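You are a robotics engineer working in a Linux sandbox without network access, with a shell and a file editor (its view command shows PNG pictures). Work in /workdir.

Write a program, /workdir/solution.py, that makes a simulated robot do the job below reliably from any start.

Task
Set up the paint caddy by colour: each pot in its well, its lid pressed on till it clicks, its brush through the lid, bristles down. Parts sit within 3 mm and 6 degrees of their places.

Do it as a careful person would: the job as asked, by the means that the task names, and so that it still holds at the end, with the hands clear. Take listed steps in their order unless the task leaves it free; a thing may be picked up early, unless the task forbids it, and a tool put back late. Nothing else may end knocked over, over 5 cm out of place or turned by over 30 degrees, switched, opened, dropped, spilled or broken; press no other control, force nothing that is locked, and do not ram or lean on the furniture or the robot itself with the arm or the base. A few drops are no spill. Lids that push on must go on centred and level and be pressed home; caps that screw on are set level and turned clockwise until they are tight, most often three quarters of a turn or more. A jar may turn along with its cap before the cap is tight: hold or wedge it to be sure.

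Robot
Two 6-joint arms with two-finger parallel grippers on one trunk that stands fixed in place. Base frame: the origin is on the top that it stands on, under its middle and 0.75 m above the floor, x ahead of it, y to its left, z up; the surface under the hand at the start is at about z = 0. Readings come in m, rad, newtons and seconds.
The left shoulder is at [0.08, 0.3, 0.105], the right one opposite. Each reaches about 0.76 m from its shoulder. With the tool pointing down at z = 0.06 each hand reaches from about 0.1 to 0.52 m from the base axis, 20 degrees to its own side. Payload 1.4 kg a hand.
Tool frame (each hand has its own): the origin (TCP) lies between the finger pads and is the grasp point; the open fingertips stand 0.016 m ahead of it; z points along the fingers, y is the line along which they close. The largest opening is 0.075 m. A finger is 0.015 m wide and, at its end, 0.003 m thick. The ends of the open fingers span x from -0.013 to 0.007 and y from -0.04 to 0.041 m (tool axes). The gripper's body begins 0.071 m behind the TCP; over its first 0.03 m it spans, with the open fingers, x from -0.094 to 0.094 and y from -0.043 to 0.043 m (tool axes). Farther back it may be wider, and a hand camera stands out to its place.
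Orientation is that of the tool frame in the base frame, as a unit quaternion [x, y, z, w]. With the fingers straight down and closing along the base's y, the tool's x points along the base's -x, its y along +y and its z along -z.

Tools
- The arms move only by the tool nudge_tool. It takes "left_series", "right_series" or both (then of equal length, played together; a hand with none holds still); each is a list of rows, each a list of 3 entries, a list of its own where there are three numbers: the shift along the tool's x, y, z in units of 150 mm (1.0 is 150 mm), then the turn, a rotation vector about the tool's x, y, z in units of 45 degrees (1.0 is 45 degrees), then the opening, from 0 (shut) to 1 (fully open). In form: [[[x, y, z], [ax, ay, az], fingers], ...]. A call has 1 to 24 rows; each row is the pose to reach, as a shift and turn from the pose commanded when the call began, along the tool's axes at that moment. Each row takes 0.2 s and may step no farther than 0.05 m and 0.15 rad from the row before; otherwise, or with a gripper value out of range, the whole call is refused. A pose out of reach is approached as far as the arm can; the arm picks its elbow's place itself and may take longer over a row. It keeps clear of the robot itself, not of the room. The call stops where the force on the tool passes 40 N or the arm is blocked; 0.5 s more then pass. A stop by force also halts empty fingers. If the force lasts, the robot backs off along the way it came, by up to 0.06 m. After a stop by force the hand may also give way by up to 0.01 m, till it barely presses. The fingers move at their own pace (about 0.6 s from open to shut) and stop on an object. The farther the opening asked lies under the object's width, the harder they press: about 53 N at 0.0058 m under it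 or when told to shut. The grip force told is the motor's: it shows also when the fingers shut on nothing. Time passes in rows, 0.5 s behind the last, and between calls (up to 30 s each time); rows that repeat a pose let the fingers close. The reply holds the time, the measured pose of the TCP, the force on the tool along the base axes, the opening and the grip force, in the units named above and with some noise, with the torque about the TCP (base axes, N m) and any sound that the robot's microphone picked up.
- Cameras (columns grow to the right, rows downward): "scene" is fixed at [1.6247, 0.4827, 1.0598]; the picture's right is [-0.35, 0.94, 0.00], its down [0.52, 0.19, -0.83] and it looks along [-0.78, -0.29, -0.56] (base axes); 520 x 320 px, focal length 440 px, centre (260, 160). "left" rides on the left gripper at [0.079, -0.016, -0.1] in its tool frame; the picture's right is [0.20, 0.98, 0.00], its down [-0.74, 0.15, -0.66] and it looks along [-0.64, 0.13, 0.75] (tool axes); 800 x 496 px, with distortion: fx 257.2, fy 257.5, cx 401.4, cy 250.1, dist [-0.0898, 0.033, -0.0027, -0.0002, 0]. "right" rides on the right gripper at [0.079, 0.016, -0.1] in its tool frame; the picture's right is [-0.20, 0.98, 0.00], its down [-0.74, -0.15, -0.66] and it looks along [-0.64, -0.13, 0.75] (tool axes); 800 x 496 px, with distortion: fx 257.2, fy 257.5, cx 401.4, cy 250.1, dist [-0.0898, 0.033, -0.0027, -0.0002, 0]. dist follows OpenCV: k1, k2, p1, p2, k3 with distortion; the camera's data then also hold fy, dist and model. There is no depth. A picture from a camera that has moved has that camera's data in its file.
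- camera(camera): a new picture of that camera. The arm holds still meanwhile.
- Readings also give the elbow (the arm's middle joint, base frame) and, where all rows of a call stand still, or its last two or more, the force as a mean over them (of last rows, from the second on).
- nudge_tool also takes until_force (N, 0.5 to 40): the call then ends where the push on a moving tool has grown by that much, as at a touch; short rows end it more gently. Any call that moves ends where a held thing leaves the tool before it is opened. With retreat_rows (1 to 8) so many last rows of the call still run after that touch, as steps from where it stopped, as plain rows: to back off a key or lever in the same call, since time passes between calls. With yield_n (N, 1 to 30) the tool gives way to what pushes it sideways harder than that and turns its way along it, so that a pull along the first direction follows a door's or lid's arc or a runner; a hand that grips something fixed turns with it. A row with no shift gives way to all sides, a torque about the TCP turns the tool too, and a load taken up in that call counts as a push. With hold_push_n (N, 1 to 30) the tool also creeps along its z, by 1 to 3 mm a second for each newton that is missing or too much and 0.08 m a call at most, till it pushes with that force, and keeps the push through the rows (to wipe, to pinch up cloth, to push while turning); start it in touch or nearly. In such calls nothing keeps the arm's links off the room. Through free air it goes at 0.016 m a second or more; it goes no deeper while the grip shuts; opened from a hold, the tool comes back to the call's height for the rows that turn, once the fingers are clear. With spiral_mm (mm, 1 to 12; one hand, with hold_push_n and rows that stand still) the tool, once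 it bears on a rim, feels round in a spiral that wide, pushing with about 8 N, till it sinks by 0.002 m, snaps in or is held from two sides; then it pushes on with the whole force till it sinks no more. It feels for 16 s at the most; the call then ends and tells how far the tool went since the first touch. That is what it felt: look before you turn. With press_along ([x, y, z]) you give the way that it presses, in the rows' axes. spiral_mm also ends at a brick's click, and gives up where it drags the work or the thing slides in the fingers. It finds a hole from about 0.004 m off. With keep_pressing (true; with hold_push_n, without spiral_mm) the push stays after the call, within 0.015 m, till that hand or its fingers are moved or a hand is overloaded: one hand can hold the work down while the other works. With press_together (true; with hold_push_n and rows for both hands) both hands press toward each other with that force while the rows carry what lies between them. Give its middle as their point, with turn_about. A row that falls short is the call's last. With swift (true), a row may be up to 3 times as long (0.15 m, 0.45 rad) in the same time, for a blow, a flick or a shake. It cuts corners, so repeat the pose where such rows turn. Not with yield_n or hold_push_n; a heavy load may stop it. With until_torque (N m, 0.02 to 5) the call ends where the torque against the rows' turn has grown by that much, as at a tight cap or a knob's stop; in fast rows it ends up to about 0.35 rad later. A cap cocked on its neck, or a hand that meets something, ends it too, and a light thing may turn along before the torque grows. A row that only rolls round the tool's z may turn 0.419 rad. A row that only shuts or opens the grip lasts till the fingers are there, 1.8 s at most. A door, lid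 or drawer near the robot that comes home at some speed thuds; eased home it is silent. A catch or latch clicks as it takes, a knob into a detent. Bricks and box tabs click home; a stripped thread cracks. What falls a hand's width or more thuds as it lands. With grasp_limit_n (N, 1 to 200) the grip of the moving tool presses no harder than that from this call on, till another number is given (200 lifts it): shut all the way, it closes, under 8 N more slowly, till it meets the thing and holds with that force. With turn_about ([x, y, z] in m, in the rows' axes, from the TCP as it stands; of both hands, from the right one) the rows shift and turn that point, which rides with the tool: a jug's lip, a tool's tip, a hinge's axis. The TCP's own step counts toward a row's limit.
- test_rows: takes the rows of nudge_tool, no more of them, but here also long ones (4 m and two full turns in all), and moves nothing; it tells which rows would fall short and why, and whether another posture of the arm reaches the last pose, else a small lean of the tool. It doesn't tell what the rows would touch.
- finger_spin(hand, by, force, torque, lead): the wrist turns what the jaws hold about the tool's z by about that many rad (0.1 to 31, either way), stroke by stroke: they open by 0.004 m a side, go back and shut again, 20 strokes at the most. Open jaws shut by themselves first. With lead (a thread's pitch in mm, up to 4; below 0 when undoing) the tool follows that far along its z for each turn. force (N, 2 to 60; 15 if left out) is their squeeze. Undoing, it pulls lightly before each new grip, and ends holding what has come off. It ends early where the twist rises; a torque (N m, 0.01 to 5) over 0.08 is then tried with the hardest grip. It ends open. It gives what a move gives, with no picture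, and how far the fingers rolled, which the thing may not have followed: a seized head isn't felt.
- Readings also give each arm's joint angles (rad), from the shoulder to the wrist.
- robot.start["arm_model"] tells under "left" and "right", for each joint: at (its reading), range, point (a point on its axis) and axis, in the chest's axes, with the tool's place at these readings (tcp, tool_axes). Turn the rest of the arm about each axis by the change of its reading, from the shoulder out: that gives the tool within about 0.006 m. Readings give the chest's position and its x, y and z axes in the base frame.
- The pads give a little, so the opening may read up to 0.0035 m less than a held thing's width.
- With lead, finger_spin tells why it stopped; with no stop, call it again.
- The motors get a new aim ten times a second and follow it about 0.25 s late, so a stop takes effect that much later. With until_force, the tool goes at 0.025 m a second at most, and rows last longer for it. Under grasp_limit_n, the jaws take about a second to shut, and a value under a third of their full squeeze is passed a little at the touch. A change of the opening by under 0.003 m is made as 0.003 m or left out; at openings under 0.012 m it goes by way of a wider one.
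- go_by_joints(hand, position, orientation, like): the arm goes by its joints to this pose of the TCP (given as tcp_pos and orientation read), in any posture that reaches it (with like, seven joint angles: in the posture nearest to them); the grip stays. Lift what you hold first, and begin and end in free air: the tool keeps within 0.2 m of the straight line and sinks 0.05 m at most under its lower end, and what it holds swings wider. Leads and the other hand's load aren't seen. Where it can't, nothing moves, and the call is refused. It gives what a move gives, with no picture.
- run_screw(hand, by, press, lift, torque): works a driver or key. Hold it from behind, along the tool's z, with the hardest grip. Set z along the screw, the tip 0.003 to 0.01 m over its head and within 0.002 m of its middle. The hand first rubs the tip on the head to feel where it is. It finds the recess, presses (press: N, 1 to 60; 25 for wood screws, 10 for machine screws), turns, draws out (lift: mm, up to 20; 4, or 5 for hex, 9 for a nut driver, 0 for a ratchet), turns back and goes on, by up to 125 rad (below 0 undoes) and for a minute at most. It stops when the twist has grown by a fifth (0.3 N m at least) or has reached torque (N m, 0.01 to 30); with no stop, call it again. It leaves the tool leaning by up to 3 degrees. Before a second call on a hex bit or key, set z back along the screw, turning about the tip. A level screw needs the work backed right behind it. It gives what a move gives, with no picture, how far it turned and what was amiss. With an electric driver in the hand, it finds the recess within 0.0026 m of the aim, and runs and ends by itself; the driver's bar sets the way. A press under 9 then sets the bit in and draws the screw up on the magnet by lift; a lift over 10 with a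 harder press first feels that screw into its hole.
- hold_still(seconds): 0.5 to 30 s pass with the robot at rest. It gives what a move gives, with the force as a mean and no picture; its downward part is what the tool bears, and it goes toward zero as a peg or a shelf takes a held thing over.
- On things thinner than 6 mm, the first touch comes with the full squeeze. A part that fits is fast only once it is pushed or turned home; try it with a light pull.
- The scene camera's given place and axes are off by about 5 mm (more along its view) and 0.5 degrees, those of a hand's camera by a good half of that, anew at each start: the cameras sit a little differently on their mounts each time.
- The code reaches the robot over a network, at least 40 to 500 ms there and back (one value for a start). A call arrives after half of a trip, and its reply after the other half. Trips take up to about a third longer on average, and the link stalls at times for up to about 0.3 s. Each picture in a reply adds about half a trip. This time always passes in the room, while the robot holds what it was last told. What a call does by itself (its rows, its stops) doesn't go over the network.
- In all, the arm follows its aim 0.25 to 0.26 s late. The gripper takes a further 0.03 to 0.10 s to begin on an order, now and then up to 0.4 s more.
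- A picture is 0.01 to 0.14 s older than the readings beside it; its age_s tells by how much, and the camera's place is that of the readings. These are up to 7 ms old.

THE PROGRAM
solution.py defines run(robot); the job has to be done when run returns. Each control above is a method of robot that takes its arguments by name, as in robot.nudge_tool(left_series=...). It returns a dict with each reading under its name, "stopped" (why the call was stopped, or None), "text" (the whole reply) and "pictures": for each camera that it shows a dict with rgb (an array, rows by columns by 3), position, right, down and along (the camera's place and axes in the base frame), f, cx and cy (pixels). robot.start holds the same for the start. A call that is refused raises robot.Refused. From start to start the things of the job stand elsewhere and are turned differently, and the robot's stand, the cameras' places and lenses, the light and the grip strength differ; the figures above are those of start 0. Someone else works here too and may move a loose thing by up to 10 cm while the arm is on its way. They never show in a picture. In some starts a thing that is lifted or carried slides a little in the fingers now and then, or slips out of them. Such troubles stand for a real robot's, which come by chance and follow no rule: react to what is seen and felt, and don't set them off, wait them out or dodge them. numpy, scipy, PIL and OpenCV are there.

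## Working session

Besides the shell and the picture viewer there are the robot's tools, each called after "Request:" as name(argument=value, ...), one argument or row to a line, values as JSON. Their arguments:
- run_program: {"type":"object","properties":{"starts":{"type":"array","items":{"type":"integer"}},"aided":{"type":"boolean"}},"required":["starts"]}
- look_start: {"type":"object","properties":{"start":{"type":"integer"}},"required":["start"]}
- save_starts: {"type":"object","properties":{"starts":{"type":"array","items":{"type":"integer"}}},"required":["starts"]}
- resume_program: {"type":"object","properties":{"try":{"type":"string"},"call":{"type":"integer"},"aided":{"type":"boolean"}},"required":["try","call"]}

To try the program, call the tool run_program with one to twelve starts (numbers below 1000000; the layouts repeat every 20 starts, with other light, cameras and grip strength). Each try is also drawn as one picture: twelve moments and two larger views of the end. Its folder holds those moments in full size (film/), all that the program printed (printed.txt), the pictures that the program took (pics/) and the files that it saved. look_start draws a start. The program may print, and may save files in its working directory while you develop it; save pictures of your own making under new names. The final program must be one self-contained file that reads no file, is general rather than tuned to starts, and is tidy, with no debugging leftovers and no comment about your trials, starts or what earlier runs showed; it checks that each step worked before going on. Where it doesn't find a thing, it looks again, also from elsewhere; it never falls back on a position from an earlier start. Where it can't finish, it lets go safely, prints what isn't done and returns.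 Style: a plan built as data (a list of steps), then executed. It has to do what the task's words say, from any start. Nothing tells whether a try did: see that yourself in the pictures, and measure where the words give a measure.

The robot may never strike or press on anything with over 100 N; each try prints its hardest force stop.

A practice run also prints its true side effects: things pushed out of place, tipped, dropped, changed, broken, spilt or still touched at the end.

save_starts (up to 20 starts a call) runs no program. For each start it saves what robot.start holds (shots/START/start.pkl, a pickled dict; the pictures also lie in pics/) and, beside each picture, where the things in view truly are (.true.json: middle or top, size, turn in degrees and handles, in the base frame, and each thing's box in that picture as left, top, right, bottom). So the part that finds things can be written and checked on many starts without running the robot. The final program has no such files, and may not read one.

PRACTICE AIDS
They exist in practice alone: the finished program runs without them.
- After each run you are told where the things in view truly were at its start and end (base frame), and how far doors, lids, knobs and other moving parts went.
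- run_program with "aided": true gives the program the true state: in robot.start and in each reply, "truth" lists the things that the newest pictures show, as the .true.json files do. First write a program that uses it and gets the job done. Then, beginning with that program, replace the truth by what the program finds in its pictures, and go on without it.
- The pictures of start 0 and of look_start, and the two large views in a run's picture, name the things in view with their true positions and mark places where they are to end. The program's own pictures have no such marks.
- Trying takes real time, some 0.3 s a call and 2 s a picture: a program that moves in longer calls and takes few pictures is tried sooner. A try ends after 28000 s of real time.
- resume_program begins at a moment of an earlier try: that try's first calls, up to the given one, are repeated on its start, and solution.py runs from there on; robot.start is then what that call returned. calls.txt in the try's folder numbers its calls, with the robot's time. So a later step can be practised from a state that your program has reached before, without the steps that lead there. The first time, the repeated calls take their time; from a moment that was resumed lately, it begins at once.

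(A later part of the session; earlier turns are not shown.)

```bash
cd /workdir && cat src/a_base.py src/b_vision.py
```

```text
"""Set up a paint caddy by colour: each pot in its well, its lid pressed on, its brush through the lid.

The hand cameras guide everything. The caddy's six rings serve as a target that calibrates the
arms, the parts are measured by fitting their outlines, and each part is measured again in the
fingers before it goes in. Lengths are in metres, poses are 4 x 4 matrices in the base frame.
"""
import itertools
from contextlib import suppress

import cv2
import numpy as np
from scipy.linalg import block_diag
from scipy.optimize import least_squares
from scipy.sparse.csgraph import dijkstra
from scipy.spatial.transform import Rotation

KINDS = ("pot", "lid", "brush")
COLOURS = ("red", "orange", "yellow", "green", "blue", "purple")
PLAIN, BLIND = 6, 7  # pixel labels besides the colours

# The kit. Profiles are (radius, height) from the foot up.
MAT = 0.009
CADDY_TOP = 0.037
CADDY_HALF = (0.088, 0.133, 0.0185)
WELL_PITCH = 0.088
WELLS = WELL_PITCH * np.array([(i - 0.5, j - 1, 0) for i in range(2) for j in range(3)])
SLEEVE_TOP = 0.069
WAIST = 0.047  # where the lid's hole is on a brush that is home
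PROFILES = {
    "ring": [(0.0358, 0.0)],
    "pot": [(0.024, 0.0), (0.025, 0.001), (0.025, 0.0548), (0.0238, 0.056)],
    "lid": [(0.0283, 0.0), (0.0283, 0.0153), (0.0273, 0.0163)],
    "brush": [(0.0049, 0.0432), (0.0055, 0.11), (0.0051, 0.141), (0.0034, 0.15)],  # its coloured handle
    "sleeve": [(0.0105, 0.0), (0.0105, SLEEVE_TOP - MAT)],
}
SEAT = {"pot": 0.017, "lid": 0.0607, "brush": 0.021}  # height of a part's foot when it is home
MOUTH = {"pot": CADDY_TOP, "lid": 0.073, "brush": 0.077}  # height of what it goes into
HOVER = {"pot": 0.105, "lid": 0.118, "brush": 0.118}  # height of its foot on the way there
GRIP_HEIGHT = {"pot": 0.037, "lid": 0.0115, "brush": 0.122}
GRIP_OPENING = {"pot": 0.070, "lid": 0.075, "brush": 0.034}
BEST_TILT = {"pot": 15, "lid": 15, "brush": 28}
STRIDE = {"pot": 0.006, "lid": 0.004, "brush": 0.008}  # of the steps by which it is lowered into its place
JAMMED = {"pot": 0.009, "lid": 0.0065, "brush": 0.012}  # stopped so far above its place, it rests on an edge
ASIDE = np.array([(0, 0, 0), (0, 0, 0), (18, 0, 0), (-9, 16, 0), (-9, -16, 0), (-22, 0, 0), (11, 19, 0),
                  (11, -19, 0)]) / 10000  # where to try then
PRESS = (15, 20, 25, 29, 32, 35)  # newtons on a lid, till it clicks
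LIFT = 0.075
TOUCH = 4.5  # newtons that tell a touch from the friction of the joints
SIGHT = 0.45  # how far a hand camera sees well
NEAR = 0.13  # parts so near the work are checked in each picture
WORK_AREA = ((0.06, 0.62), (-0.66, 0.66))

# The hand, in the tool frame.
FULL_OPENING = 0.075
PINCH = np.array([0.0, 0.0, 0.010])
FINGER_EDGES = np.array([[(7, 1.6, 15.5), (7, 6.2, -10.3)], [(7, 6.2, -10.3), (7, 22.4, -47)],
                         [(-4.5, 0, 16), (-31.8, 0, -18)]]) / 1000
FINGER_HULLS = [np.array(hull) / 1000 for hull in (
    [(7, 0, 16), (7, 2, 16), (-5, 0, 17), (7, 6.5, -10), (7, 0, -10), (-27, 0, -11)],
    [(7, 0, -10), (7, 6.5, -10), (-27, 0, -11), (7, 24, -51), (7, 24, -68), (7, 0, -68), (-50, 0, -45)])]
FINGER_BALLS = np.array([
    (2, 2, 12, 4.5), (-2, 2, 5, 7), (-6, 2, -5, 10), (1, 4, -15, 6), (-16, 3, -16, 10), (-2, 7, -27, 9),
    (-24, 6, -28, 11), (-3, 11, -40, 11), (-22, 10, -40, 12), (-42, 8, -44, 11), (-4, 12, -55, 12),
    (-25, 12, -57, 13), (-48, 12, -57, 13), (-70, 12, -60, 12), (-85, 12, -63, 9)]) / 1000
BODY_BALLS = np.array([(x, y, -85, 20) for x in (-75, -45, -12) for y in (-30, 0, 30)]
                      + [(-45, 0, z, 34) for z in (-115, -150, -185)]) / 1000

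# Spreads of a turn and a shift.
LOOSE = np.repeat([0.1, 0.05], 3)
SLACK = np.repeat([0.004, 0.001], 3)
FREE = np.repeat([0.15, 0.01], 3)
STANDING = np.array([0.002, 0.002, 0.002, 0.01, 0.01, 0.0015])
SEATED = {"pot": np.array([0.002, 0.002, 0.002, 0.001, 0.001, 0.0005]),
          "lid": np.array([0.002, 0.002, 0.002, 0.001, 0.001, 0.0005]),
          "brush": np.array([0.06, 0.06, 0.002, 0.001, 0.001, 0.0005])}
TIPS = {"pot": [(0, 0, 0)], "lid": [(0, 0, 0)],  # the ways in which a part may lean in its place
        "brush": [(0, 0, 0), (0.07, 0, 0), (-0.07, 0, 0), (0, 0.07, 0), (0, -0.07, 0)]}
PINCHED = {"pot": np.array([0.01, 0.1, 0.01, 0.003, 0.001, 0.003]),
           "lid": np.array([0.01, 0.1, 0.01, 0.003, 0.001, 0.003]),
           "brush": np.array([0.015, 0.03, 0.015, 0.002, 0.001, 0.003])}
SWELL = 0.3  # pixels by which an outline may seem too wide or too narrow

UP = np.array([0.0, 0.0, 1.0])


class Trouble(Exception):
    """A step did not go as meant."""


# ---------------------------------------------------------------- geometry

def unit(v):
    return v / np.maximum(np.linalg.norm(v, axis=-1, keepdims=True), 1e-12)


def dot(a, b):
    return (a * b).sum(-1)


def turn(vector):
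    vector = np.asarray(vector, float)
    return Rotation.from_rotvec(vector.reshape(-1, 3)).as_matrix().reshape(vector.shape + (3,))


def pose(position=(0, 0, 0), rotation=np.eye(3)):
    position = np.asarray(position, float)
    result = np.zeros(np.broadcast_shapes(position.shape[:-1], rotation.shape[:-2]) + (4, 4))
    result[..., :3, :3], result[..., :3, 3], result[..., 3, 3] = rotation, position, 1
    return result


def inverse(frame):
    back = np.swapaxes(frame[..., :3, :3], -1, -2)
    return pose(-dot(back, frame[..., None, :3, 3]), back)


def carry(frame, points):
    """Points (n, 3) given in a frame, or in many frames, in the base frame."""
    return points @ np.swapaxes(frame[..., :3, :3], -1, -2) + frame[..., None, :3, 3]


def moved(frame, step):
    """The frame turned by step[:3] about its origin and shifted by step[3:]."""
    return pose(frame[..., :3, 3] + step[..., 3:], turn(step[..., :3]) @ frame[..., :3, :3])


def step_to(goal, frame):
    """The step for which moved(frame, step) is the goal."""
    spin = goal[..., :3, :3] @ np.swapaxes(frame[..., :3, :3], -1, -2)
    vector = Rotation.from_matrix(spin.reshape(-1, 3, 3)).as_rotvec().reshape(spin.shape[:-1])
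    return np.concatenate([vector, goal[..., :3, 3] - frame[..., :3, 3]], -1)


def raised(frame, height):
    return pose(np.multiply.outer(height, UP)) @ frame


def standing(foot, axis=UP):
    """The pose of a round thing from its foot and axis."""
    axis = np.asarray(axis, float)
    about = unit(np.cross(UP, axis) + [1e-9, 0, 0])
    return pose(foot, turn(about * np.arccos(np.clip(axis[..., 2:], -1, 1))))


def pointing(yaw, tilt):
    """The tool pointing down, its fingers tilted away from its camera toward the heading yaw."""
    return turn(np.multiply.outer(yaw, UP)) @ turn(np.multiply.outer(tilt, [0, -1, 0])) @ np.diag([-1.0, 1, -1])


def backed(tool, distance):
    """The tool drawn back as straight up as it can go without moving across its fingers."""
    across = tool[..., :3, 1]
    return pose(unit(UP - across * across[..., 2:]) * np.asarray(distance)[..., None]) @ tool


def grip_on(kind, yaw, tilt):
    """The tool's pose in the frame of a part that it grips."""
    return pose(UP * GRIP_HEIGHT[kind], pointing(yaw, tilt)) @ pose(-PINCH)


def spots(cell, height):
    """A grid over the work area."""
    return np.stack(np.meshgrid(*(np.arange(*span, cell) for span in WORK_AREA), [height], indexing="ij"), -1)[:, :, 0]


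def distance(a, b):
    return np.linalg.norm(a - b, axis=-1)


def lean(frame):
    return np.degrees(np.arccos(np.clip(frame[..., 2, 2], -1, 1)))


def size(kind):
    """Radius and height."""
    return np.max(PROFILES[kind], axis=0)


POLE = (pose((0, 0, 0.5)), (0.05, 0.05, 0.5), True)  # the robot's trunk
FOOT_HALF = (0.042, 0.106, 0.067)  # the room that the robot keeps free round the foot of an arm


class Thing:
    """A round thing; its frame lies in the middle of its foot, with z along its axis."""

    def __init__(self, kind, colour=None, frame=None):
        self.kind, self.colour, self.frame = kind, colour, frame
        self.radius, self.height = size(kind)
        self.carried, self.clicked, self.last_seen = False, False, None

    def __str__(self):
        return f"{self.colour} {self.kind}"

    @property
    def middle(self):
        return self.frame[:3, 3] + self.frame[:3, 2] * self.height / 2

    def solid(self):
        return pose(self.middle, self.frame[:3, :3]), (self.radius, self.radius, self.height / 2), True

    def balls(self):
        """Balls (x, y, z, radius) that fill its outside, in its own frame."""
        small = min(self.radius, 0.006)
        angles = np.linspace(0, 2 * np.pi, 12 if self.radius > small else 1, endpoint=False)
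        heights = np.linspace(small, self.height - small, int(self.height / 0.014) + 1)
        ring = self.radius - small
        return np.array([(ring * np.cos(a), ring * np.sin(a), z, small) for a in angles for z in heights])


class Solids:
    """Cylinders and boxes, each given as (frame, half sizes, whether it is round)."""

    def __init__(self, solids):
        self.into = inverse(np.array([s[0] for s in solids]))
        self.half = np.array([s[1] for s in solids], float)[:, None]
        self.round = np.array([s[2] for s in solids])[:, None]

    def distance(self, points):
        local = carry(self.into, points.reshape(-1, 3))
        over = np.abs(local) - self.half
        x = np.where(self.round, np.hypot(local[..., 0], local[..., 1]) - self.half[..., 0], over[..., 0])
        y, z = np.where(self.round, -1.0, over[..., 1]), over[..., 2]
        outside = np.sqrt(np.maximum(x, 0) ** 2 + np.maximum(y, 0) ** 2 + np.maximum(z, 0) ** 2)
        inside = np.minimum(np.maximum(np.maximum(x, y), z), 0)
        return (outside + inside).min(0).reshape(points.shape[:-1])

    def hide(self, eye, points):
        """Which of the points lie behind a solid as seen from the eye."""
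        start = carry(self.into, eye[None])
        ray = carry(self.into, points) - start + 1e-12
        half = self.half + [0.002, 0.002, 0.0]
        ends = np.stack([(-half - start) / ray, (half - start) / ray])
        enter, leave = ends.min(0).max(-1), ends.max(0).min(-1)
        a, b = dot(ray[..., :2], ray[..., :2]), dot(ray[..., :2], start[..., :2])
        square = b * b - a * (dot(start[..., :2], start[..., :2]) - half[..., 0] ** 2)
        root = np.sqrt(np.maximum(square, 0))
        enter = np.where(self.round, np.maximum(enter, (-b - root) / a), enter)
        leave = np.where(self.round, np.minimum(leave, (-b + root) / a), leave)
        return ((enter < leave) & (leave > 0) & (enter < 0.985)).any(0)


def outline(kind, frames, eye, count):
    """The outline of a round thing at each of the frames as seen from the eye.

    Gives points, their outward directions across the view, and which of them are on the outline.
    """
    profile = np.array(PROFILES[kind])
    along = np.diff(profile, axis=0)
    faces = np.vstack([(0, -1), unit(np.c_[along[:, 1], -along[:, 0]]), (0, 1)])
    seen_from = carry(inverse(frames), eye[None])
    angles = np.linspace(0, 2 * np.pi, count, endpoint=False)
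    radial = np.c_[np.cos(angles), np.sin(angles), np.zeros(count)]
    points, normals, valid = [], [], []
    for i, (radius, height) in enumerate(profile):
        circle = radial * radius + UP * height
        sight = seen_from - circle
        below, above = (dot(sight, radial * face[0] + UP * face[1]) > 0 for face in faces[i:i + 2])
        normal = unit(np.cross(np.cross(UP, radial), sight))
        inner = profile[:, 1].mean() * UP - circle
        points.append(np.broadcast_to(circle, sight.shape))
        normals.append(-normal * np.sign(dot(normal, inner))[..., None])
        valid.append(below != above)
    for start, run, face in zip(profile, along, faces[1:]):
        share = (np.arange(int(run[1] * count * 4)) + 0.5) / max(int(run[1] * count * 4), 1)
        cosine = (start[0] - face[1] * (seen_from[..., 2] - start[1]) / face[0]) / np.hypot(
            seen_from[..., 0], seen_from[..., 1])
        for side in (-1, 1):
            angle = np.arctan2(seen_from[..., 1], seen_from[..., 0]) + side * np.arccos(np.clip(cosine, -1, 1))
            out = np.stack([np.cos(angle), np.sin(angle), 0 * angle], -1)
            line = out * (start[0] + share * run[0])[:, None] + UP * (start[1] + share * run[1])[:, None]
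            points.append(line)
            normals.append(np.broadcast_to(out * face[0] + UP * face[1], line.shape))
            valid.append(np.broadcast_to(np.abs(cosine) < 1, line.shape[:-1]))
    points, normals, valid = (np.concatenate(part, 1) for part in (points, normals, valid))
    return carry(frames, points), normals @ np.swapaxes(frames[:, :3, :3], 1, 2), valid


# ---------------------------------------------------------------- seeing

def camera_pose(picture):
    axes = np.transpose([picture["right"], picture["down"], picture["along"]])
    return pose(picture["position"], Rotation.from_matrix(axes).as_matrix())


def colour_labels(image):
    hue, strength, light = cv2.split(cv2.cvtColor(cv2.GaussianBlur(image, (0, 0), 0.7) / 255, cv2.COLOR_RGB2HSV))
    hue = np.where(hue > 330, hue - 360, hue)
    orange = ((hue < 26) & (strength > 0.33)) | ((hue < 33) & (strength > 0.68) & (light > 0.85))
    yellow = (hue > 38) & (hue < 75) & (strength > np.where(hue > 46, 0.33, 0.55))
    tests = [(hue < 9) & (strength > 0.3), (hue > 10) & orange, yellow,
             (hue > 95) & (hue < 165) & (strength > 0.2), (hue > 200) & (hue < 240) & (strength > 0.25),
             (hue > 248) & (hue < 305) & (strength > 0.18)]
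    return np.select([test & (light > 0.04) for test in tests], range(6), PLAIN).astype(np.uint8)


class Fit:
    """The motion that brings a model onto the picture, its covariance, and how well the model then matches."""

    def __init__(self, motion, doubt, matched, visible, total):
        self.motion, self.doubt, self.matched = motion, doubt, matched
        self.support = matched / max(visible, 1)
        self.coverage = visible / max(total, 1)

    def good(self, support=0.7, coverage=0.35):
        return self.support >= support and self.coverage >= coverage and self.matched >= 20


class View:
    """A picture from a hand camera; eye is the camera's pose."""

    def __init__(self, picture, eye):
        rgb = picture["rgb"].astype(np.float32)
        rows, columns = rgb.shape[:2]
        gripper = rgb[int(0.81 * rows):int(0.95 * rows), int(0.4 * columns):int(0.6 * columns)]
        grey = gripper.mean((0, 1)) * (0.96, 1, 0.975)
        self.image = rgb * (grey[1] / grey).astype(np.float32)
        self.labels = colour_labels(self.image)
        self.glare = cv2.GaussianBlur(rgb, (0, 0), 0.7).max(2) > 240  # overexposed: it may be of any colour
        self.labels[:2] = self.labels[-2:] = self.labels[:, :2] = self.labels[:, -2:] = BLIND
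        self.focal = np.array([picture["f"], picture.get("fy", picture["f"])])
        self.centre = np.array([picture["cx"], picture["cy"]])
        self.distortion = picture.get("dist", np.zeros(5))
        self.eye = eye

    def pixels(self, points, eye=None):
        eye = self.eye if eye is None else eye
        local = (points - eye[:3, 3]) @ eye[:3, :3]
        flat = np.clip(local[..., :2] / np.maximum(local[..., 2:], 1e-6), -4, 4)
        flat[local[..., 2] < 0.01] = 4
        x, y = flat[..., 0], flat[..., 1]
        k1, k2, p1, p2, k3 = self.distortion
        r = x * x + y * y
        skew = np.stack([2 * p1 * x * y + p2 * (r + 2 * x * x), p1 * (r + 2 * y * y) + 2 * p2 * x * y], -1)
        return (flat * (1 + r * (k1 + r * (k2 + r * k3)))[..., None] + skew) * self.focal + self.centre

    def label_at(self, pixels):
        """The pixels' labels, and whether they glare."""
        at = np.clip(np.rint(pixels), 0, np.array(self.labels.shape[::-1]) - 1).astype(int)
        labels = self.labels[at[..., 1], at[..., 0]]
        return labels, self.glare[at[..., 1], at[..., 0]] & (labels != BLIND)

    def cover_fingers(self, mount, opening):
        for hull, side in itertools.product(FINGER_HULLS, (-1, 1)):
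            corners = self.pixels((hull + [0, opening / 2, 0]) * [1, side, 1], mount)
            shape = cv2.convexHull(np.rint(corners).astype(np.int32))
            cv2.fillConvexPoly(self.labels, shape, BLIND)
            cv2.polylines(self.labels, [shape], True, BLIND, 3)
        self.labels[int(0.75 * len(self.labels)):] = BLIND

    def edges(self, pixels, normals, colours, window):
        """How far along each normal the colour ends, whether it does, and whether that can be told."""
        offsets = np.arange(-window - 2, window + 2.01, 0.5)
        line = (pixels[:, None] + offsets[:, None] * normals[:, None]).astype(np.float32)
        values = cv2.remap(self.image, line[..., 0], line[..., 1], cv2.INTER_LINEAR)
        labels, glare = self.label_at(line)
        own = labels == colours[:, None]
        hue = unit((values * own[..., None]).sum(1, keepdims=True))
        values = values - 0.7 * hue * dot(values, hue)[..., None]  # shading counts less than a change of colour
        slope = np.linalg.norm(values[:, 6:-2] - values[:, 2:-6], axis=2)
        ends = (own | glare)[:, :-8] & ~own[:, 8:] & (labels[:, 8:] != BLIND)
        score = slope * ends * np.where(glare[:, 8:], 0.15, 1)
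        rows, best = np.arange(len(pixels)), np.clip(score.argmax(1), 2, slope.shape[1] - 3)
        best += np.stack([slope[rows, best + k] for k in (-1, 0, 1)]).argmax(0) - 1
        before, peak, after = (slope[rows, best + k] for k in (-1, 0, 1))
        fine = np.clip((after - before) / (2 * np.maximum(2 * peak - before - after, 1e-6)), -1, 1)
        inside, outside = len(offsets) // 2 - 5, len(offsets) // 2 + 5
        telling = (own | (labels == PLAIN) & ~glare)[:, inside] & (~own & (labels != BLIND))[:, outside]
        return offsets[4:-4][best] + 0.5 * fine, score.max(1) > 2, telling

    def align(self, things, pivot, spread, solids, windows=(10, 5, 3, 3), above=-1.0):
        """Fit the outlines of rigidly joined things, which may turn and shift by about spread in the frame pivot."""
        axes = block_diag(pivot[:3, :3], pivot[:3, :3], 1)
        values, prior = np.zeros(7), axes @ np.diag(np.r_[spread, SWELL] ** -2.0) @ axes.T
        step, swell = values[:6], values[6:]
        about, eye = pose(pivot[:3, 3]), self.eye[:3, 3]
        for window in windows:
            motion = moved(about, step) @ inverse(about)
            parts = [outline(t.kind, (motion @ t.frame)[None], eye, 64) for t in things]
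            points, outward = (np.concatenate([part[k][part[2]] for part in parts]) for k in (0, 1))
            colours = np.concatenate([np.full(p[2].sum(), COLOURS.index(t.colour)) for p, t in zip(parts, things)])
            points = carry(inverse(motion), points)
            total = (points[:, 2] > above).sum()
            keep = ~solids.hide(eye, points) & (points[:, 2] > above)
            points, outward, colours = points[keep], outward[keep], colours[keep]
            if len(points) < 8:
                return Fit(np.eye(4), np.eye(6), 0, 0, 1)
            now = carry(motion, points)
            start, tangent = self.pixels(now), unit(np.cross(outward, now - eye))
            normals = unit(self.pixels(now + 1e-4 * tangent) - start)[:, ::-1] * (1, -1)
            normals *= np.sign(dot(normals, self.pixels(now + 1e-4 * outward) - start))[:, None]
            offsets, found, telling = self.edges(start, normals, colours, window)
            for _ in range(4):
                now = carry(moved(about, step) @ inverse(about), points)
                here = self.pixels(now)
                miss = offsets - dot(here - start, normals) - swell
                slope = np.stack([dot(self.pixels(now + e) - here, normals) for e in 1e-5 * np.eye(3)], 1) / 1e-5
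                jacobian = np.c_[np.cross(now - pivot[:3, 3] - step[3:], slope), slope, np.ones(len(now))]
                weight = found / (1 + (miss / (0.2 * window)) ** 2)
                information = jacobian.T @ (jacobian * weight[:, None])
                values += np.linalg.solve(information + prior, jacobian.T @ (weight * miss) - prior @ values)
        matched = found & (np.abs(miss) < 1.2)
        self.drawn = getattr(self, "drawn", []) + [(here, matched, telling | matched)]  # dbg
        self.swell = swell[0]  # dbg
        doubt = np.linalg.inv(information + prior)[:6, :6]
        return Fit(moved(about, step) @ inverse(about), doubt, matched.sum(), (telling | matched).sum(), total)

    def votes(self, kind, colour, frames, above=-1.0):
        """For each frame, from -1 to 1, how well the colour's pixels agree with the thing being there."""
        points, outward, valid = outline(kind, frames, self.eye[:3, 3], 16)
        valid = valid & (points[..., 2] > above)
        (inside, glare), (outside, _) = (self.label_at(self.pixels(points + d * outward)) for d in (-0.003, 0.003))
        own = COLOURS.index(colour)
        agree = (inside == own) & (outside != own) & (outside != BLIND)
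        return ((agree & valid).sum(1) - ((inside == PLAIN) & ~glare & valid).sum(1)) / np.maximum(valid.sum(1), 1)

    def ring_grids(self):
        """Sets of six discs, one of each colour, that lie as the wells do; the likeliest first."""
        cell = 0.004
        grid = spots(cell, CADDY_TOP)
        labels = self.label_at(self.pixels(grid))[0]
        radius = np.hypot(*np.mgrid[-14:15, -14:15]) * cell
        disc, rim = radius < 0.032, (radius > 0.042) & (radius < 0.054)
        kernel = (disc / disc.sum() - rim / rim.sum()).astype(np.float32)
        discs = []
        for own in range(6):
            match = cv2.filter2D((labels == own).astype(np.float32), -1, kernel, borderType=cv2.BORDER_CONSTANT)
            for _ in range(3):
                _, best, _, (column, row) = cv2.minMaxLoc(match)
                if best > 0.5:
                    discs.append((own, grid[row, column]))
                cv2.circle(match, (column, row), 12, 0, -1)
        grids = []
        for (_, a), (_, b), (_, c) in itertools.permutations(discs, 3):
            along, across = b - a, c - a
            lengths = np.linalg.norm([along, across], axis=1)
            if np.abs(lengths - WELL_PITCH).max() > 0.028 or np.cross(across, along)[2] < 0.85 * lengths.prod():
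                continue
            wanted = np.array([a + i * across + j * along for i in range(2) for j in range(3)])
            misses = np.linalg.norm(wanted[:, None] - np.array([d[1] for d in discs]), axis=2)
            chosen = [discs[k] for k in misses.argmin(1)]
            if misses.min(1).max() < 0.028 and len({d[0] for d in chosen}) == 6:
                grids.append((misses.min(1).sum(), chosen))
        return [chosen for _, chosen in sorted(grids, key=lambda g: g[0])]


def finger_mount(views, mount, opening):
    """The camera's pose on the hand, shifted till the fingers' edges lie where the pictures show them."""
    share = np.linspace(0.08, 0.92, 12)[:, None]
    points = np.concatenate([(a + share * (b - a) + [0, opening / 2, 0]) * [1, side, 1]
                             for side in (-1, 1) for a, b in FINGER_EDGES])
    runs = np.diff(views[0].pixels(points, mount).reshape(6, 12, 2)[:, ::11], axis=1)
    normals = np.repeat(unit(runs[:, 0, ::-1] * (1, -1)), 12, axis=0)
    images = [cv2.GaussianBlur(np.log(view.image + 20), (0, 0), 1.0) for view in views]
    best = np.zeros(3)
    for reach, fine in (((8, 8, 16), 1.0), ((1, 1, 2), 0.25)):
        steps = np.meshgrid(*(np.arange(-r, r + 0.01, fine * r / reach[0]) for r in reach))
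        shifts = best + np.stack(steps, -1).reshape(-1, 3) / 1000 @ mount[:3, :3].T
        at = views[0].pixels(points - shifts[:, None], mount)
        score = 0
        for image in images:
            sides = [(at + d * normals).astype(np.float32) for d in (-1, 1)]
            one, other = (cv2.remap(image, s[..., 0], s[..., 1], cv2.INTER_LINEAR) for s in sides)
            score = score + np.sqrt(np.linalg.norm(one - other, axis=2)).mean(1)
        best = shifts[np.argmax(score)]
    return pose(best) @ mount
```

```bash
cd /workdir && cat src/c_arm.py
```

```text
# ---------------------------------------------------------------- the arms

class Arm:
    """One arm: its kinematics, what has been learnt of its errors, and its moves.

    The robot reads and is commanded in poses that are off by some degrees; true(joints) is the corrected pose.
    """

    JOINTS = [0, 1, 3, 4, 5, 6]
    TRAVEL = np.array([0.4, 0.35, 0.25, 0.2, 0.2, 0.1])  # metres that a radian of each joint counts for
    STIFFNESS = np.array([80, 80, 80, 40, 10, 10])  # N m a radian
    # Joint offsets, sag of three joints, turn and shift of the tool, shift of the base.
    ERROR_SPREAD = np.array([0.02] + [0.04] * 5 + [0.05] * 3 + [0.01] * 3 + [0.003] * 3 + [0.002] * 3)

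    def __init__(self, robot, name):
        self.robot, self.name = robot, name
        model, chest = robot.start["arm_model"][name], np.array(robot.start["chest position"])
        self.zero, self.limits, self.points, axes = (
            np.array(model[key], float)[self.JOINTS] for key in ("at", "range", "point", "axis"))
        self.points, self.axes = self.points + chest, unit(axes)
        self.tool = pose(model["tcp"] + chest, Rotation.from_matrix(np.transpose(model["tool_axes"])).as_matrix())
        wrist = self.points[5] + self.axes[5] * dot(self.points[4] - self.points[5], self.axes[5])
        self.wrist = carry(inverse(self.tool), wrist[None])
        self.links = np.linalg.norm(np.diff(np.vstack([self.points[1:4], wrist]), axis=0), axis=1)
        self.angles_at_zero = self.angles(self.tool)
        self.signs = np.sign(np.diag(self.angles(self.chain(self.zero + 0.01 * np.eye(6))[0]) - self.angles_at_zero))
        self.side = np.sign(self.points[0, 1])
        self.foot = Solids([POLE, (pose(self.points[0] * (1, 1, 0) - (0.028, 0, 0)), FOOT_HALF, False)])
        self.errors, self.offset, self.sightings = np.zeros(len(self.ERROR_SPREAD)), np.eye(4), []
        self.held, self.in_hand, self.grip, self.clicks = None, None, FULL_OPENING, 0
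        self.note(robot.start)
        self.command, self.shunned = self.reading, np.empty((0, 6))
        self.mount = self.given_mount = inverse(self.reading) @ camera_pose(robot.start["pictures"][name])

    def chain(self, joints):
        """The tool's pose and the joints' places."""
        frame, places = np.eye(4), []
        for k, (point, axis) in enumerate(zip(self.points, self.axes)):
            spin = turn(np.multiply.outer(joints[..., k] - self.zero[k], axis))
            frame = frame @ pose(point - spin @ point, spin)
            places.append(carry(frame, point[None])[..., 0, :])
        return frame @ self.tool, np.stack(places, -2)

    def angles(self, frames):
        """The joints' angles but for their zeros and signs; NaN out of reach."""
        wrist = carry(frames, self.wrist)[..., 0, :] - self.points[0]
        heading = np.arctan2(wrist[..., 1], wrist[..., 0])
        axes = turn(np.multiply.outer(-heading, UP)) @ frames[..., :3, :3]
        pitch = np.arctan2(axes[..., 0, 2], -axes[..., 2, 2]) - np.pi / 2
        shoulder = self.points[1] - self.points[0]
        out = np.hypot(wrist[..., 0], wrist[..., 1]) - np.hypot(*shoulder[:2]) - self.links[2] * np.cos(pitch)
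        up = wrist[..., 2] - shoulder[2] - self.links[2] * np.sin(pitch)
        upper, fore = self.links[:2]
        cosine = (out ** 2 + up ** 2 - upper ** 2 - fore ** 2) / (2 * upper * fore)
        bend = np.arccos(np.where(np.abs(cosine) < 1, cosine, np.nan))
        rise = np.arctan2(up, out) + np.arctan2(fore * np.sin(bend), upper + fore * np.cos(bend))
        hinge = np.stack([np.sin(pitch), 0 * pitch, -np.cos(pitch)], -1)
        roll = np.arctan2(dot(hinge, axes[..., 1]), dot(hinge, axes[..., 0]))
        return np.stack([heading, rise, bend, pitch - rise + bend, np.arcsin(axes[..., 1, 2]), roll], -1)

    def joints_for(self, readings):
        return self.zero + self.signs * (self.angles(readings) - self.angles_at_zero)

    def modelled(self, joints, errors):
        tool, places = self.chain(joints)
        middle = (tool[..., None, :3, 3] + places[..., 3:4, :]) / 2
        lever = np.linalg.norm(middle[..., :2] - self.points[0, :2], axis=-1) - np.linalg.norm(
            places[..., 1:4, :2] - self.points[0, :2], axis=-1)
        joints = joints + errors[:6]
        joints[..., 1:4] += errors[6:9] * lever
        return pose(errors[15:]) @ self.chain(joints)[0] @ pose(errors[12:15], turn(errors[9:12]))

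    def misses(self, errors, caddy):
        """How badly these errors explain the sightings of the caddy."""
        joints, eyes, seen, weights = (np.array(part) for part in zip(*self.sightings))
        expected = eyes @ inverse(self.modelled(joints, errors) @ self.mount) @ caddy
        return np.r_[np.ravel(weights @ step_to(expected, seen)[..., None]), errors / self.ERROR_SPREAD]

    def true(self, joints):
        return self.offset @ self.modelled(joints, self.errors)

    def solve(self, goals, margin=0.1):
        """The joints that truly bring the tool to the goals, and whether they keep clear of their limits."""
        readings, lost = goals, False
        for _ in range(4):
            joints = self.joints_for(readings)
            lost = np.isnan(joints).any(-1)
            joints = np.where(lost[..., None], self.zero, joints)
            better = readings @ inverse(self.true(joints)) @ goals
            readings = np.where(lost[..., None, None], readings, better)
        room = np.minimum(joints - self.limits[:, 0], self.limits[:, 1] - joints).min(-1)
        return joints, ~lost & (room > margin) & (self.bend(joints) > 0.15 + 2 * margin)

    def bend(self, joints):
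        """How far the elbow is from straight."""
        return (joints[..., 2] - self.zero[2]) * self.signs[2] + self.angles_at_zero[2]

    def balls(self, opening):
        """Balls (x, y, z, radius) that fill the hand."""
        boom = np.linspace((-0.01, 0, -0.11), self.mount[:3, 3] + (0.003, 0, -0.003), 7)
        fingers = [(FINGER_BALLS + [0, opening / 2, 0, 0]) * [1, side, 1, 1] for side in (-1, 1)]
        return np.vstack([*fingers, BODY_BALLS, np.c_[boom, [0.009] * 6 + [0.018]]])

    def leeway(self, joints, opening):
        """How far the hand is from what the robot reckons to be its own body, for each row of joints."""
        (tool, places), balls = self.chain(joints), self.balls(opening)
        hand, upper_arm = carry(tool, balls[:, :3]), np.linspace(places[:, 1], places[:, 2], 7, axis=1)
        own = distance(hand[:, :, None], upper_arm[:, None]).min(2) - 0.048
        return (np.minimum(own, self.foot.distance(hand) - 0.004) - balls[:, 3]).min(1)

    def clearance(self, joints, opening, solids, floor, loaded=True):
        """The least distance of the arm and its load from the solids, the floor and the robot, for each row."""
        balls = self.balls(opening)
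        if self.held and loaded:
            load = self.held.balls()
            balls = np.vstack([balls, np.c_[carry(self.in_hand, load[:, :3]), load[:, 3]]])
        hand, places = carry(self.true(joints), balls[:, :3]), self.chain(joints + self.errors[:6])[1]
        links = np.hstack([np.linspace(places[:, k], places[:, k + 1], 7, axis=1) for k in (1, 2)] + [places[:, 4:5]])
        near = np.minimum(solids.distance(hand), hand[..., 2] - floor) - balls[:, 3]
        return np.min([near.min(1), solids.distance(links).min(1) - 0.038, self.leeway(joints, opening)], axis=0)

    def note(self, reply):
        rotation = Rotation.from_quat(reply[f"{self.name}_orientation"]).as_matrix()
        self.posture = np.array(reply[f"{self.name}_joint angles"])
        self.read(pose(reply[f"{self.name}_tcp_pos"], rotation))
        self.opening = reply[f"{self.name}_finger_gap"]
        self.force = np.array(reply[f"{self.name}_ft_force"])
        self.clicks += any(sound in str(reply.get("heard")) for sound in ("snap", "click"))

    def read(self, reading):
        self.reading, self.joints = reading, self.joints_for(reading)
        if np.isnan(self.joints).any():
            self.joints = self.posture[self.JOINTS]

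    def picture(self):
        picture = self.robot.camera(camera=self.name)["pictures"][self.name]
        self.read(camera_pose(picture) @ inverse(self.given_mount))
        self.offset = np.eye(4)
        return View(picture, self.here @ self.mount)

    def holding(self):
        dbg("gap %.1f" % mm(self.opening))
        return -0.006 < self.opening - 2 * self.held.radius < 0.003

    @property
    def here(self):
        return self.true(self.joints)

    def take_up(self):
        """Make the robot's command a known one: at the start, and after a stop."""
        self.command = raised(self.reading, 0.004)
        orientation = Rotation.from_matrix(self.command[:3, :3]).as_quat()
        with suppress(self.robot.Refused):
            self.note(self.robot.go_by_joints(hand=self.name, position=self.command[:3, 3].tolist(),
                                              orientation=orientation.tolist(), like=self.posture.tolist()))

    def play(self, commands):
        """Go through poses in the robot's own terms."""
        while len(commands):
            part, commands = np.array(commands[:24]), commands[24:]
            steps = step_to(inverse(self.command) @ part, np.eye(4))
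            rows = [[(s[3:] / 0.15).tolist(), (s[:3] / (np.pi / 4)).tolist(), self.grip / FULL_OPENING] for s in steps]
            reply = self.robot.nudge_tool(**{f"{self.name}_series": rows})
            self.note(reply)
            self.command = part[-1]
            if reply["stopped"] or "out of reach" in reply["text"]:
                self.take_up()
                raise Trouble(f"the {self.name} arm was stopped: {reply['stopped'] or 'out of reach'}")

    def aim(self, command, pace=0.015):
        """Move the command in a straight line."""
        step = step_to(command, self.command)
        count = int(np.ceil(max(np.linalg.norm(step[3:]) / pace, np.linalg.norm(step[:3]) / 0.08, 1e-9)))
        self.play(moved(self.command, np.outer(np.arange(1, count + 1) / count, step)))

    def joints_at(self, goal):
        joints, reachable = self.solve(goal, margin=0.0)
        if not reachable:
            raise Trouble(f"the {self.name} arm can't reach")
        return joints

    def glide(self, goal):
        """Move straight to a true pose, give or take the lag of the joints."""
        self.aim(self.chain(self.joints_at(goal))[0])

    def levers(self, joints, point):
        """How a point of the hand moves with each joint."""
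        places = carry(self.true(joints[..., None, :] + 1e-4 * np.eye(7, 6)), point[None])[..., 0, :]
        return (places[..., :6, :] - places[..., 6:, :]) / 1e-4

    def creep(self, goal, point=UP * 0, aside=(0, 0)):
        """Take a short step to a true pose, keeping the lag of the joints so that it cancels.

        On the way a point of the hand is shifted aside, without the shoulder, which sticks the most.
        """
        step = self.joints_at(goal) - self.joints
        step[[0, 2, 3]] += np.linalg.solve(self.levers(self.joints, point)[[0, 2, 3]].T, (*aside, 0))
        lag = self.joints_for(self.command) - self.joints
        lag[(lag * step < 0) & (np.abs(step) > (0.001, 0.004, 0.004, 0.004, 0.004, 0.004))] = 0
        self.aim(self.chain(self.joints + lag + step)[0], pace=0.012)

    def pressing(self, joints, point, force):
        """The aims of the springy joints that push a point of the hand straight down with this force."""
        return joints - force * self.levers(joints, point)[..., 2] / self.STIFFNESS

    def press(self, point, force):
        self.aim(self.chain(self.pressing(self.joints, point, force))[0], pace=0.006)

    def follow(self, route):
        """Go through the joint angles of a route, easing in and out at each of them."""
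        commands = []
        for start, end in zip(route, route[1:]):
            poses = self.chain(np.linspace(start, end, 21))[0]
            steps = step_to(poses[1:], poses[:-1])
            need = max(np.linalg.norm(steps[:, 3:], axis=1).max() / 0.026,
                       np.linalg.norm(steps[:, :3], axis=1).max() / 0.08)
            share = np.linspace(0, 1, int(20 * need) + 3)[1:]
            share = share - 0.5 * np.sin(2 * np.pi * share) / (2 * np.pi)
            commands += list(self.chain(start + np.outer(share, end - start))[0])
        self.play(commands + commands[-1:])

        self.grip = opening
        self.play([self.command])

    def postures(self, azimuths, radii, heights, turns, tilts):
        """The reachable ones of all such postures; angles are in degrees and count toward the other arm."""
        azimuth, radius, height, swing, tilt = np.array(list(itertools.product(azimuths, radii, heights, turns, tilts))).T
        azimuth, yaw = -self.side * np.radians([azimuth, azimuth + swing])
        places = np.c_[self.points[0, :2] + radius[:, None] * np.c_[np.cos(azimuth), np.sin(azimuth)], height]
        joints, reachable = self.solve(pose(places, pointing(yaw, np.radians(tilt))))
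        return joints[reachable]

    def sees(self, joints, points):
        """Which of the points lie in the clear part of the picture, for each row of joints."""
        local = carry(inverse(self.true(joints) @ self.mount), points)
        x, y = local[..., 0] / local[..., 2], local[..., 1] / local[..., 2]
        ahead = (local[..., 2] > 0) & (np.linalg.norm(local, axis=-1) < SIGHT)
        return ahead & (np.abs(x) < 1.1) & (y > -0.8) & (y < -0.15)

    def rate(self, tools, lift, opening, solids, force):
        """The cost of working and pressing at each of the tool poses, coming from and leaving to lift above it."""
        joints, reachable = self.solve(backed(tools[..., None, :, :], np.linspace(0, lift, 4)))
        reachable = reachable.all(-1)
        costs, joints = np.full(reachable.shape, np.inf), joints[reachable]
        if len(joints):
            room = self.clearance(joints.reshape(-1, 6), opening, solids, MAT - 0.012, False).reshape(-1, 4).min(1)
            pressed = self.pressing(joints[:, 0], PINCH, force)
            room = np.minimum(room, self.leeway(pressed, opening) + 0.004)
            joints = np.hstack([joints, pressed[:, None]])
            wrist = joints[:, 0, 4:] - self.limits[4:].mean(1)
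            end = np.minimum(joints - self.limits[:, 0], self.limits[:, 1] - joints).min((1, 2))
            bend = self.bend(joints).min(1)
            strain = dot(wrist, wrist * (2.0, 0.4)) + 0.05 / np.maximum(end, 1e-3) + 0.3 / bend ** 2
            strain += 3 * (distance(joints[:, :1], self.shunned) < 0.3).sum(1)
            costs[reachable] = np.where(room > 0.004, 0.04 / np.clip(room, 0.004, 0.02) + strain, np.inf)
        return costs

    def route(self, goal, solids, floor):
        """Joint angles to go through on a clear way to the goal."""
        def room(joints):
            return self.clearance(joints, max(self.opening, self.grip), solids, floor)

        def clear(a, b):
            length = distance(*self.true(np.array([a, b]))[:, :3, 3]) + 0.1 * np.abs(b - a).max()
            joints = np.linspace(a, b, int(length / 0.014) + 3)
            from_ends = distance(self.true(joints)[:, None, :3, 3], self.true(ends)[:, :3, 3])
            return (room(joints) > np.minimum((at_ends + 0.15 * from_ends).min(1), 0.018)).all()

        ends = np.array([self.joints, goal])
        at_ends = np.minimum(room(ends), 0.018) - 0.003
        if clear(*ends):
            return ends
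        random = np.random.default_rng(0)
        for scatter in (0.15, 0.3, 0.5):
            vias = ends[0] + np.outer(random.uniform(-0.2, 1.2, 500).clip(0, 1), ends[1] - ends[0])
            vias += scatter * random.normal(size=vias.shape) * (0.7, 1, 1, 1, 0.5, 0.5)
            vias = vias[((vias > self.limits[:, 0] + 0.1) & (vias < self.limits[:, 1] - 0.1)).all(1)]
            vias = vias[self.bend(vias) > 0.35]
            nodes = np.vstack([ends, vias[room(vias) > 0.022][:90]])
            costs = distance(nodes[:, None] * self.TRAVEL, nodes * self.TRAVEL) + 0.05
            checked = set()
            for _ in range(250):
                lengths, onward = dijkstra(costs, indices=1, return_predecessors=True)
                if np.isinf(lengths[0]):
                    break
                path = [0]
                while path[-1] != 1:
                    path.append(onward[path[-1]])
                for a, b in zip(path, path[1:]):
                    if (a, b) not in checked and not clear(nodes[a], nodes[b]):
                        costs[a, b] = costs[b, a] = 0
                        break
                    checked.add((a, b))
                else:
                    return nodes[path]
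        raise Trouble(f"no clear way for the {self.name} arm")
```

```bash
cd /workdir && cat src/c2_table.py
```

```text
# ---------------------------------------------------------------- the table

class Table:
    """What is known of the caddy and the parts, and how pictures add to it."""

    def __init__(self):
        self.caddy, self.layout, self.sleeves = None, None, {}
        self.parts = {(kind, colour): Thing(kind, colour) for kind in KINDS for colour in COLOURS}

    def rings(self, caddy, layout=None):
        return [Thing("ring", colour, caddy @ pose(well)) for colour, well in zip(layout or self.layout, WELLS)]

    def seat(self, thing):
        """Where the foot of a part belongs."""
        well = carry(self.caddy, WELLS)[self.layout.index(thing.colour)]
        return np.r_[well[:2], SEAT[thing.kind]]

    def home(self, thing):
        if thing.frame is None or thing.carried or (thing.kind == "lid" and not thing.clicked):
            return False
        ends = np.outer([0, thing.height], UP)
        return distance(carry(thing.frame, ends), self.seat(thing) + ends).max() < 0.005 and lean(thing.frame) < 3.5

    def beneath(self, thing):
        """The parts that have to be home before this one."""
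        return [self.parts[kind, thing.colour] for kind in KINDS[:KINDS.index(thing.kind)]]

    def solids(self, *without):
        solids = [POLE] if self.caddy is None else [POLE, (raised(self.caddy, -CADDY_HALF[2]), CADDY_HALF, False)]
        things = [*self.parts.values(), *self.sleeves.values()]
        return Solids(solids + [t.solid() for t in things if t.frame is not None and t not in without])

    def spot_caddy(self, view):
        """The caddy's pose as the picture has it, found from nothing but the rings' colours."""
        for discs in view.ring_grids()[:6]:
            layout, centres = [COLOURS[d[0]] for d in discs], np.array([d[1] for d in discs])
            if self.layout not in (None, layout):
                continue
            across = centres[3:].mean(0) - centres[:3].mean(0)
            frame = pose(centres.mean(0), turn(UP * np.arctan2(across[1], across[0])))

            def misses(step):
                wells = carry(moved(frame, step), WELLS)
                return np.r_[np.ravel(view.pixels(wells) - view.pixels(centres)), 3 * step / LOOSE]

            frame = moved(frame, least_squares(misses, np.zeros(6), x_scale=LOOSE).x)
            fit = view.align(self.rings(frame, layout), frame, LOOSE, Solids([POLE]))
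            dbg("spot", layout, desc(fit.motion @ frame), fit)
            if fit.good(0.7, 0.6) and lean(fit.motion @ frame) < 10:
                self.layout = layout
                return fit.motion @ frame
        return None

    def sight(self, arm, joints, view, guess):
        """Note where the picture has the caddy, as evidence of the arm's errors."""
        solids = self.solids() if guess is self.caddy else Solids([POLE])
        fit = view.align(self.rings(guess), guess, LOOSE / 5, solids)
        dbg("sight", arm.name, fit, "off", mm(step_to(fit.motion @ guess, guess)))
        if not fit.good(0.7, 0.1):
            return False
        noise = fit.doubt + np.diag(SLACK ** 2)
        arm.sightings.append((joints, view.eye, fit.motion @ guess, np.linalg.cholesky(np.linalg.inv(noise)).T))
        return True

    def calibrate(self, arms):
        """Fit the errors of the arms and the caddy's place to all sightings."""
        def caddy(values):
            return pose((*values[:2], CADDY_TOP), turn(UP * values[2]))

        def misses(values):
            return np.concatenate([arm.misses(errors, caddy(values))
                                   for arm, errors in zip(arms, np.split(values[3:], len(arms)))])

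        start = np.r_[self.caddy[:2, 3], np.arctan2(self.caddy[1, 0], self.caddy[0, 0])]
        values = least_squares(misses, np.concatenate([start] + [arm.errors for arm in arms]), x_scale=0.01).x
        self.caddy = caddy(values)
        for arm, errors in zip(arms, np.split(values[3:], len(arms))):
            arm.errors = errors

    def anchor(self, arm, view):
        """Correct the arm's idea of its own pose by the rings in view."""
        if not self.sight(arm, arm.joints, view, self.caddy):
            return False
        arm.errors = least_squares(arm.misses, arm.errors, args=(self.caddy,), x_scale=0.01, loss="soft_l1").x
        view.eye = arm.here @ arm.mount
        fit = view.align(self.rings(self.caddy), arm.here, SLACK, self.solids(), (3, 3))
        arm.offset = inverse(fit.motion)
        view.eye = arm.here @ arm.mount
        return True

    def hidden_below(self, kind, frame):
        """The height below which a part can't be seen where it is."""
        if kind == "lid" or lean(frame) > 20:
            return -1.0
        if self.on_caddy(frame[:3, 3]):
            return MOUTH[kind] + 0.004
        return SLEEVE_TOP + 0.004 if kind == "brush" else -1.0

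    def on_caddy(self, points, margin=0.0):
        local = (points - self.caddy[:3, 3]) @ self.caddy[:3, :3]
        return (np.abs(local[..., :2]) < np.add(CADDY_HALF[:2], margin)).all(-1)

    def match(self, view, thing, frame, spread, windows=(10, 5, 3, 3)):
        """The part's pose in the picture, from a guess at it, and the fit."""
        pivot = pose(frame[:3, 3] + frame[:3, 2] * min(thing.height / 2, WAIST))
        above = self.hidden_below(thing.kind, frame)
        fit = view.align([Thing(thing.kind, thing.colour, frame)], pivot, spread, self.solids(thing), windows, above)
        return fit.motion @ frame, fit

    def locate(self, view, thing, guess):
        """Like match, but a part is taken to stand upright on the mat unless it plainly doesn't."""
        if distance(guess[:3, 3], self.seat(thing)) < 0.01:
            waist = pose(self.seat(thing) + UP * WAIST)
            frames = [waist @ pose(rotation=turn(tip)) @ pose(-UP * WAIST) for tip in TIPS[thing.kind]]
            matches = [self.match(view, thing, frame, SEATED[thing.kind], (6, 4, 3, 3)) for frame in frames]
            return max(matches, key=lambda match: match[1].matched)
        if thing.kind == "brush" and lean(guess) < 20:
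            return self.match(view, thing, pose((*guess[:2, 3], MAT)), STANDING, (10, 5, 3, 3))
        frame, fit = self.match(view, thing, guess, FREE)
        foot = Thing(thing.kind, frame=frame if fit.good() else guess).middle * (1, 1, 0) + MAT * UP
        upright, check = self.match(view, thing, pose(foot), STANDING, (8, 4, 3))
        if fit.good(0.8) and (fit.matched > 1.12 * check.matched or not check.good()):
            return frame, fit
        return upright, check

    def search(self, views, thing, around, reach):
        """The pose of a part that stands on the mat within reach of a place, or None."""
        feet = spots(0.004, MAT).reshape(-1, 3)
        feet = feet[(distance(feet[:, :2], around[:2]) < reach) & ~self.on_caddy(feet, thing.radius - 0.006)]
        probes = [(0, 0, 0.11)] if thing.kind == "brush" else [(x, 0, thing.height / 2) for x in (-0.012, 0.012)]
        own, others = COLOURS.index(thing.colour), self.solids(thing, *self.sleeves.values())
        likely = np.array([distance(feet, view.eye[:3, 3]) < SIGHT for view in views])
        for view, hits in zip(views, likely):
            labels, glare = view.label_at(view.pixels(feet[hits, None] + probes))
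            hits[hits] = (labels == own).any(1) & ((labels == own) | glare).all(1)
            hits[hits] = ~others.hide(view.eye[:3, 3], feet[hits] + np.mean(probes, axis=0))
        some = likely.any(0)
        some[some] = others.distance(feet[some] + UP * thing.height / 2) > thing.radius / 2
        if not some.any():
            return None
        frames, likely = pose(feet[some]), likely[:, some]
        votes = np.zeros(likely.shape)
        for view, hits, row in zip(views, likely, votes):
            if hits.any():
                row[hits] = view.votes(thing.kind, thing.colour, frames[hits], self.hidden_below(thing.kind, frames[0]))
        score = votes.sum(0)
        for _ in range(3):
            best = score.argmax()
            foot = frames[best, :3, 3]
            if score[best] < 0.3:
                break
            worth = [votes[k, best] / distance(view.eye[:3, 3], foot) for k, view in enumerate(views)]
            frame, fit = self.locate(views[np.argmax(worth)], thing, frames[best])
            dbg("search", thing, mm(foot), votes[:, best], "->", desc(frame), fit)
            if fit.good(0.75 if score[best] < 1.5 else 0.6, 0.6):
                return frame
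            score[distance(frames[:, :3, 3], foot) < 0.02] = -np.inf
        return None

    def recheck(self, view, thing, guess):
        """Whether the picture shows the part about where it is guessed to be; one that is plainly gone is forgotten."""
        frame, fit = self.locate(view, thing, guess)
        if self.on_caddy(guess[:3, 3]): dbg("check", thing, desc(pose(-self.seat(thing)) @ frame), fit)  # dbg
        if fit.good(0.65, 0.45):
            self.record(thing, frame)
            return True
        if fit.coverage > 0.5 and fit.support < 0.4:
            if thing.frame is not None: dbg("GONE", thing, fit)  # dbg
            thing.frame = None
        return False

    def lacks(self, view, thing):
        """Whether the picture plainly shows that a part isn't where it was; its place is then forgotten."""
        fit = self.locate(view, thing, thing.frame)[1]
        dbg("inspect", thing, fit)
        if fit.coverage > 0.5 and fit.support < 0.35:
            thing.frame = None
        return thing.frame is None

    def track(self, view, around):
        """Check the loose parts near a place against the picture and seek the lost ones; gives those that it shows."""
        loose, seen = [t for t in self.parts.values() if not (self.home(t) or t.carried)], []
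        for thing in loose:
            guess = thing.frame
            if guess is None and thing.last_seen is not None and self.on_caddy(thing.last_seen):
                guess = pose(self.seat(thing))
            if guess is not None and distance(guess[:2, 3], around[:2]) < NEAR and self.recheck(view, thing, guess):
                seen.append(thing)
        for thing in loose:
            if thing not in seen and (thing.frame is None or thing.kind != "brush"):
                frame = self.search([view], thing, around, np.inf if thing.frame is None else NEAR)
                if frame is not None:
                    self.record(thing, frame)
                    seen.append(thing)
        return seen

    def record(self, thing, frame):
        if thing.last_seen is not None and not thing.carried and distance(Thing(thing.kind, frame=frame).middle, thing.last_seen) > 0.008: dbg("MOVED", thing, mm(thing.last_seen), "->", desc(frame))  # dbg
        thing.frame = frame
        thing.last_seen = thing.middle
        if thing.kind == "brush" and lean(frame) < 6 and not self.on_caddy(thing.middle):
            self.sleeves[thing.colour] = Thing("sleeve", frame=pose((*thing.middle[:2], MAT)))

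    def measure_load(self, arm, view):
        """Measure how the held part sits in the fingers; gives whether that worked."""
        thing, pinch = arm.held, arm.here @ pose(PINCH)
        thing.frame = arm.here @ arm.in_hand
        for again in (False, True):
            if again:
                slips = np.array([(0, a, 0, x, 0, z) for a in np.arange(-0.9, 0.91, 0.06)
                                  for x in np.arange(-12, 13, 3) / 1000 for z in np.arange(-12, 25, 3) / 1000])
                frames = pinch @ moved(np.eye(4), slips) @ inverse(pinch) @ thing.frame
                thing.frame = frames[view.votes(thing.kind, thing.colour, frames).argmax()]
            fit = view.align([thing], pinch, PINCHED[thing.kind], Solids([POLE]))
            dbg("load", thing, fit, "swell %.2f" % getattr(view, "swell", 0), "slip", mm(step_to(inverse(pinch) @ fit.motion @ thing.frame @ inverse(arm.in_hand) @ pose(PINCH), np.eye(4))))
            if fit.good(0.7, 0.25):
                thing.frame = fit.motion @ thing.frame
                arm.in_hand = inverse(arm.here) @ thing.frame
                return True
        thing.frame = arm.here @ arm.in_hand
        return False
```

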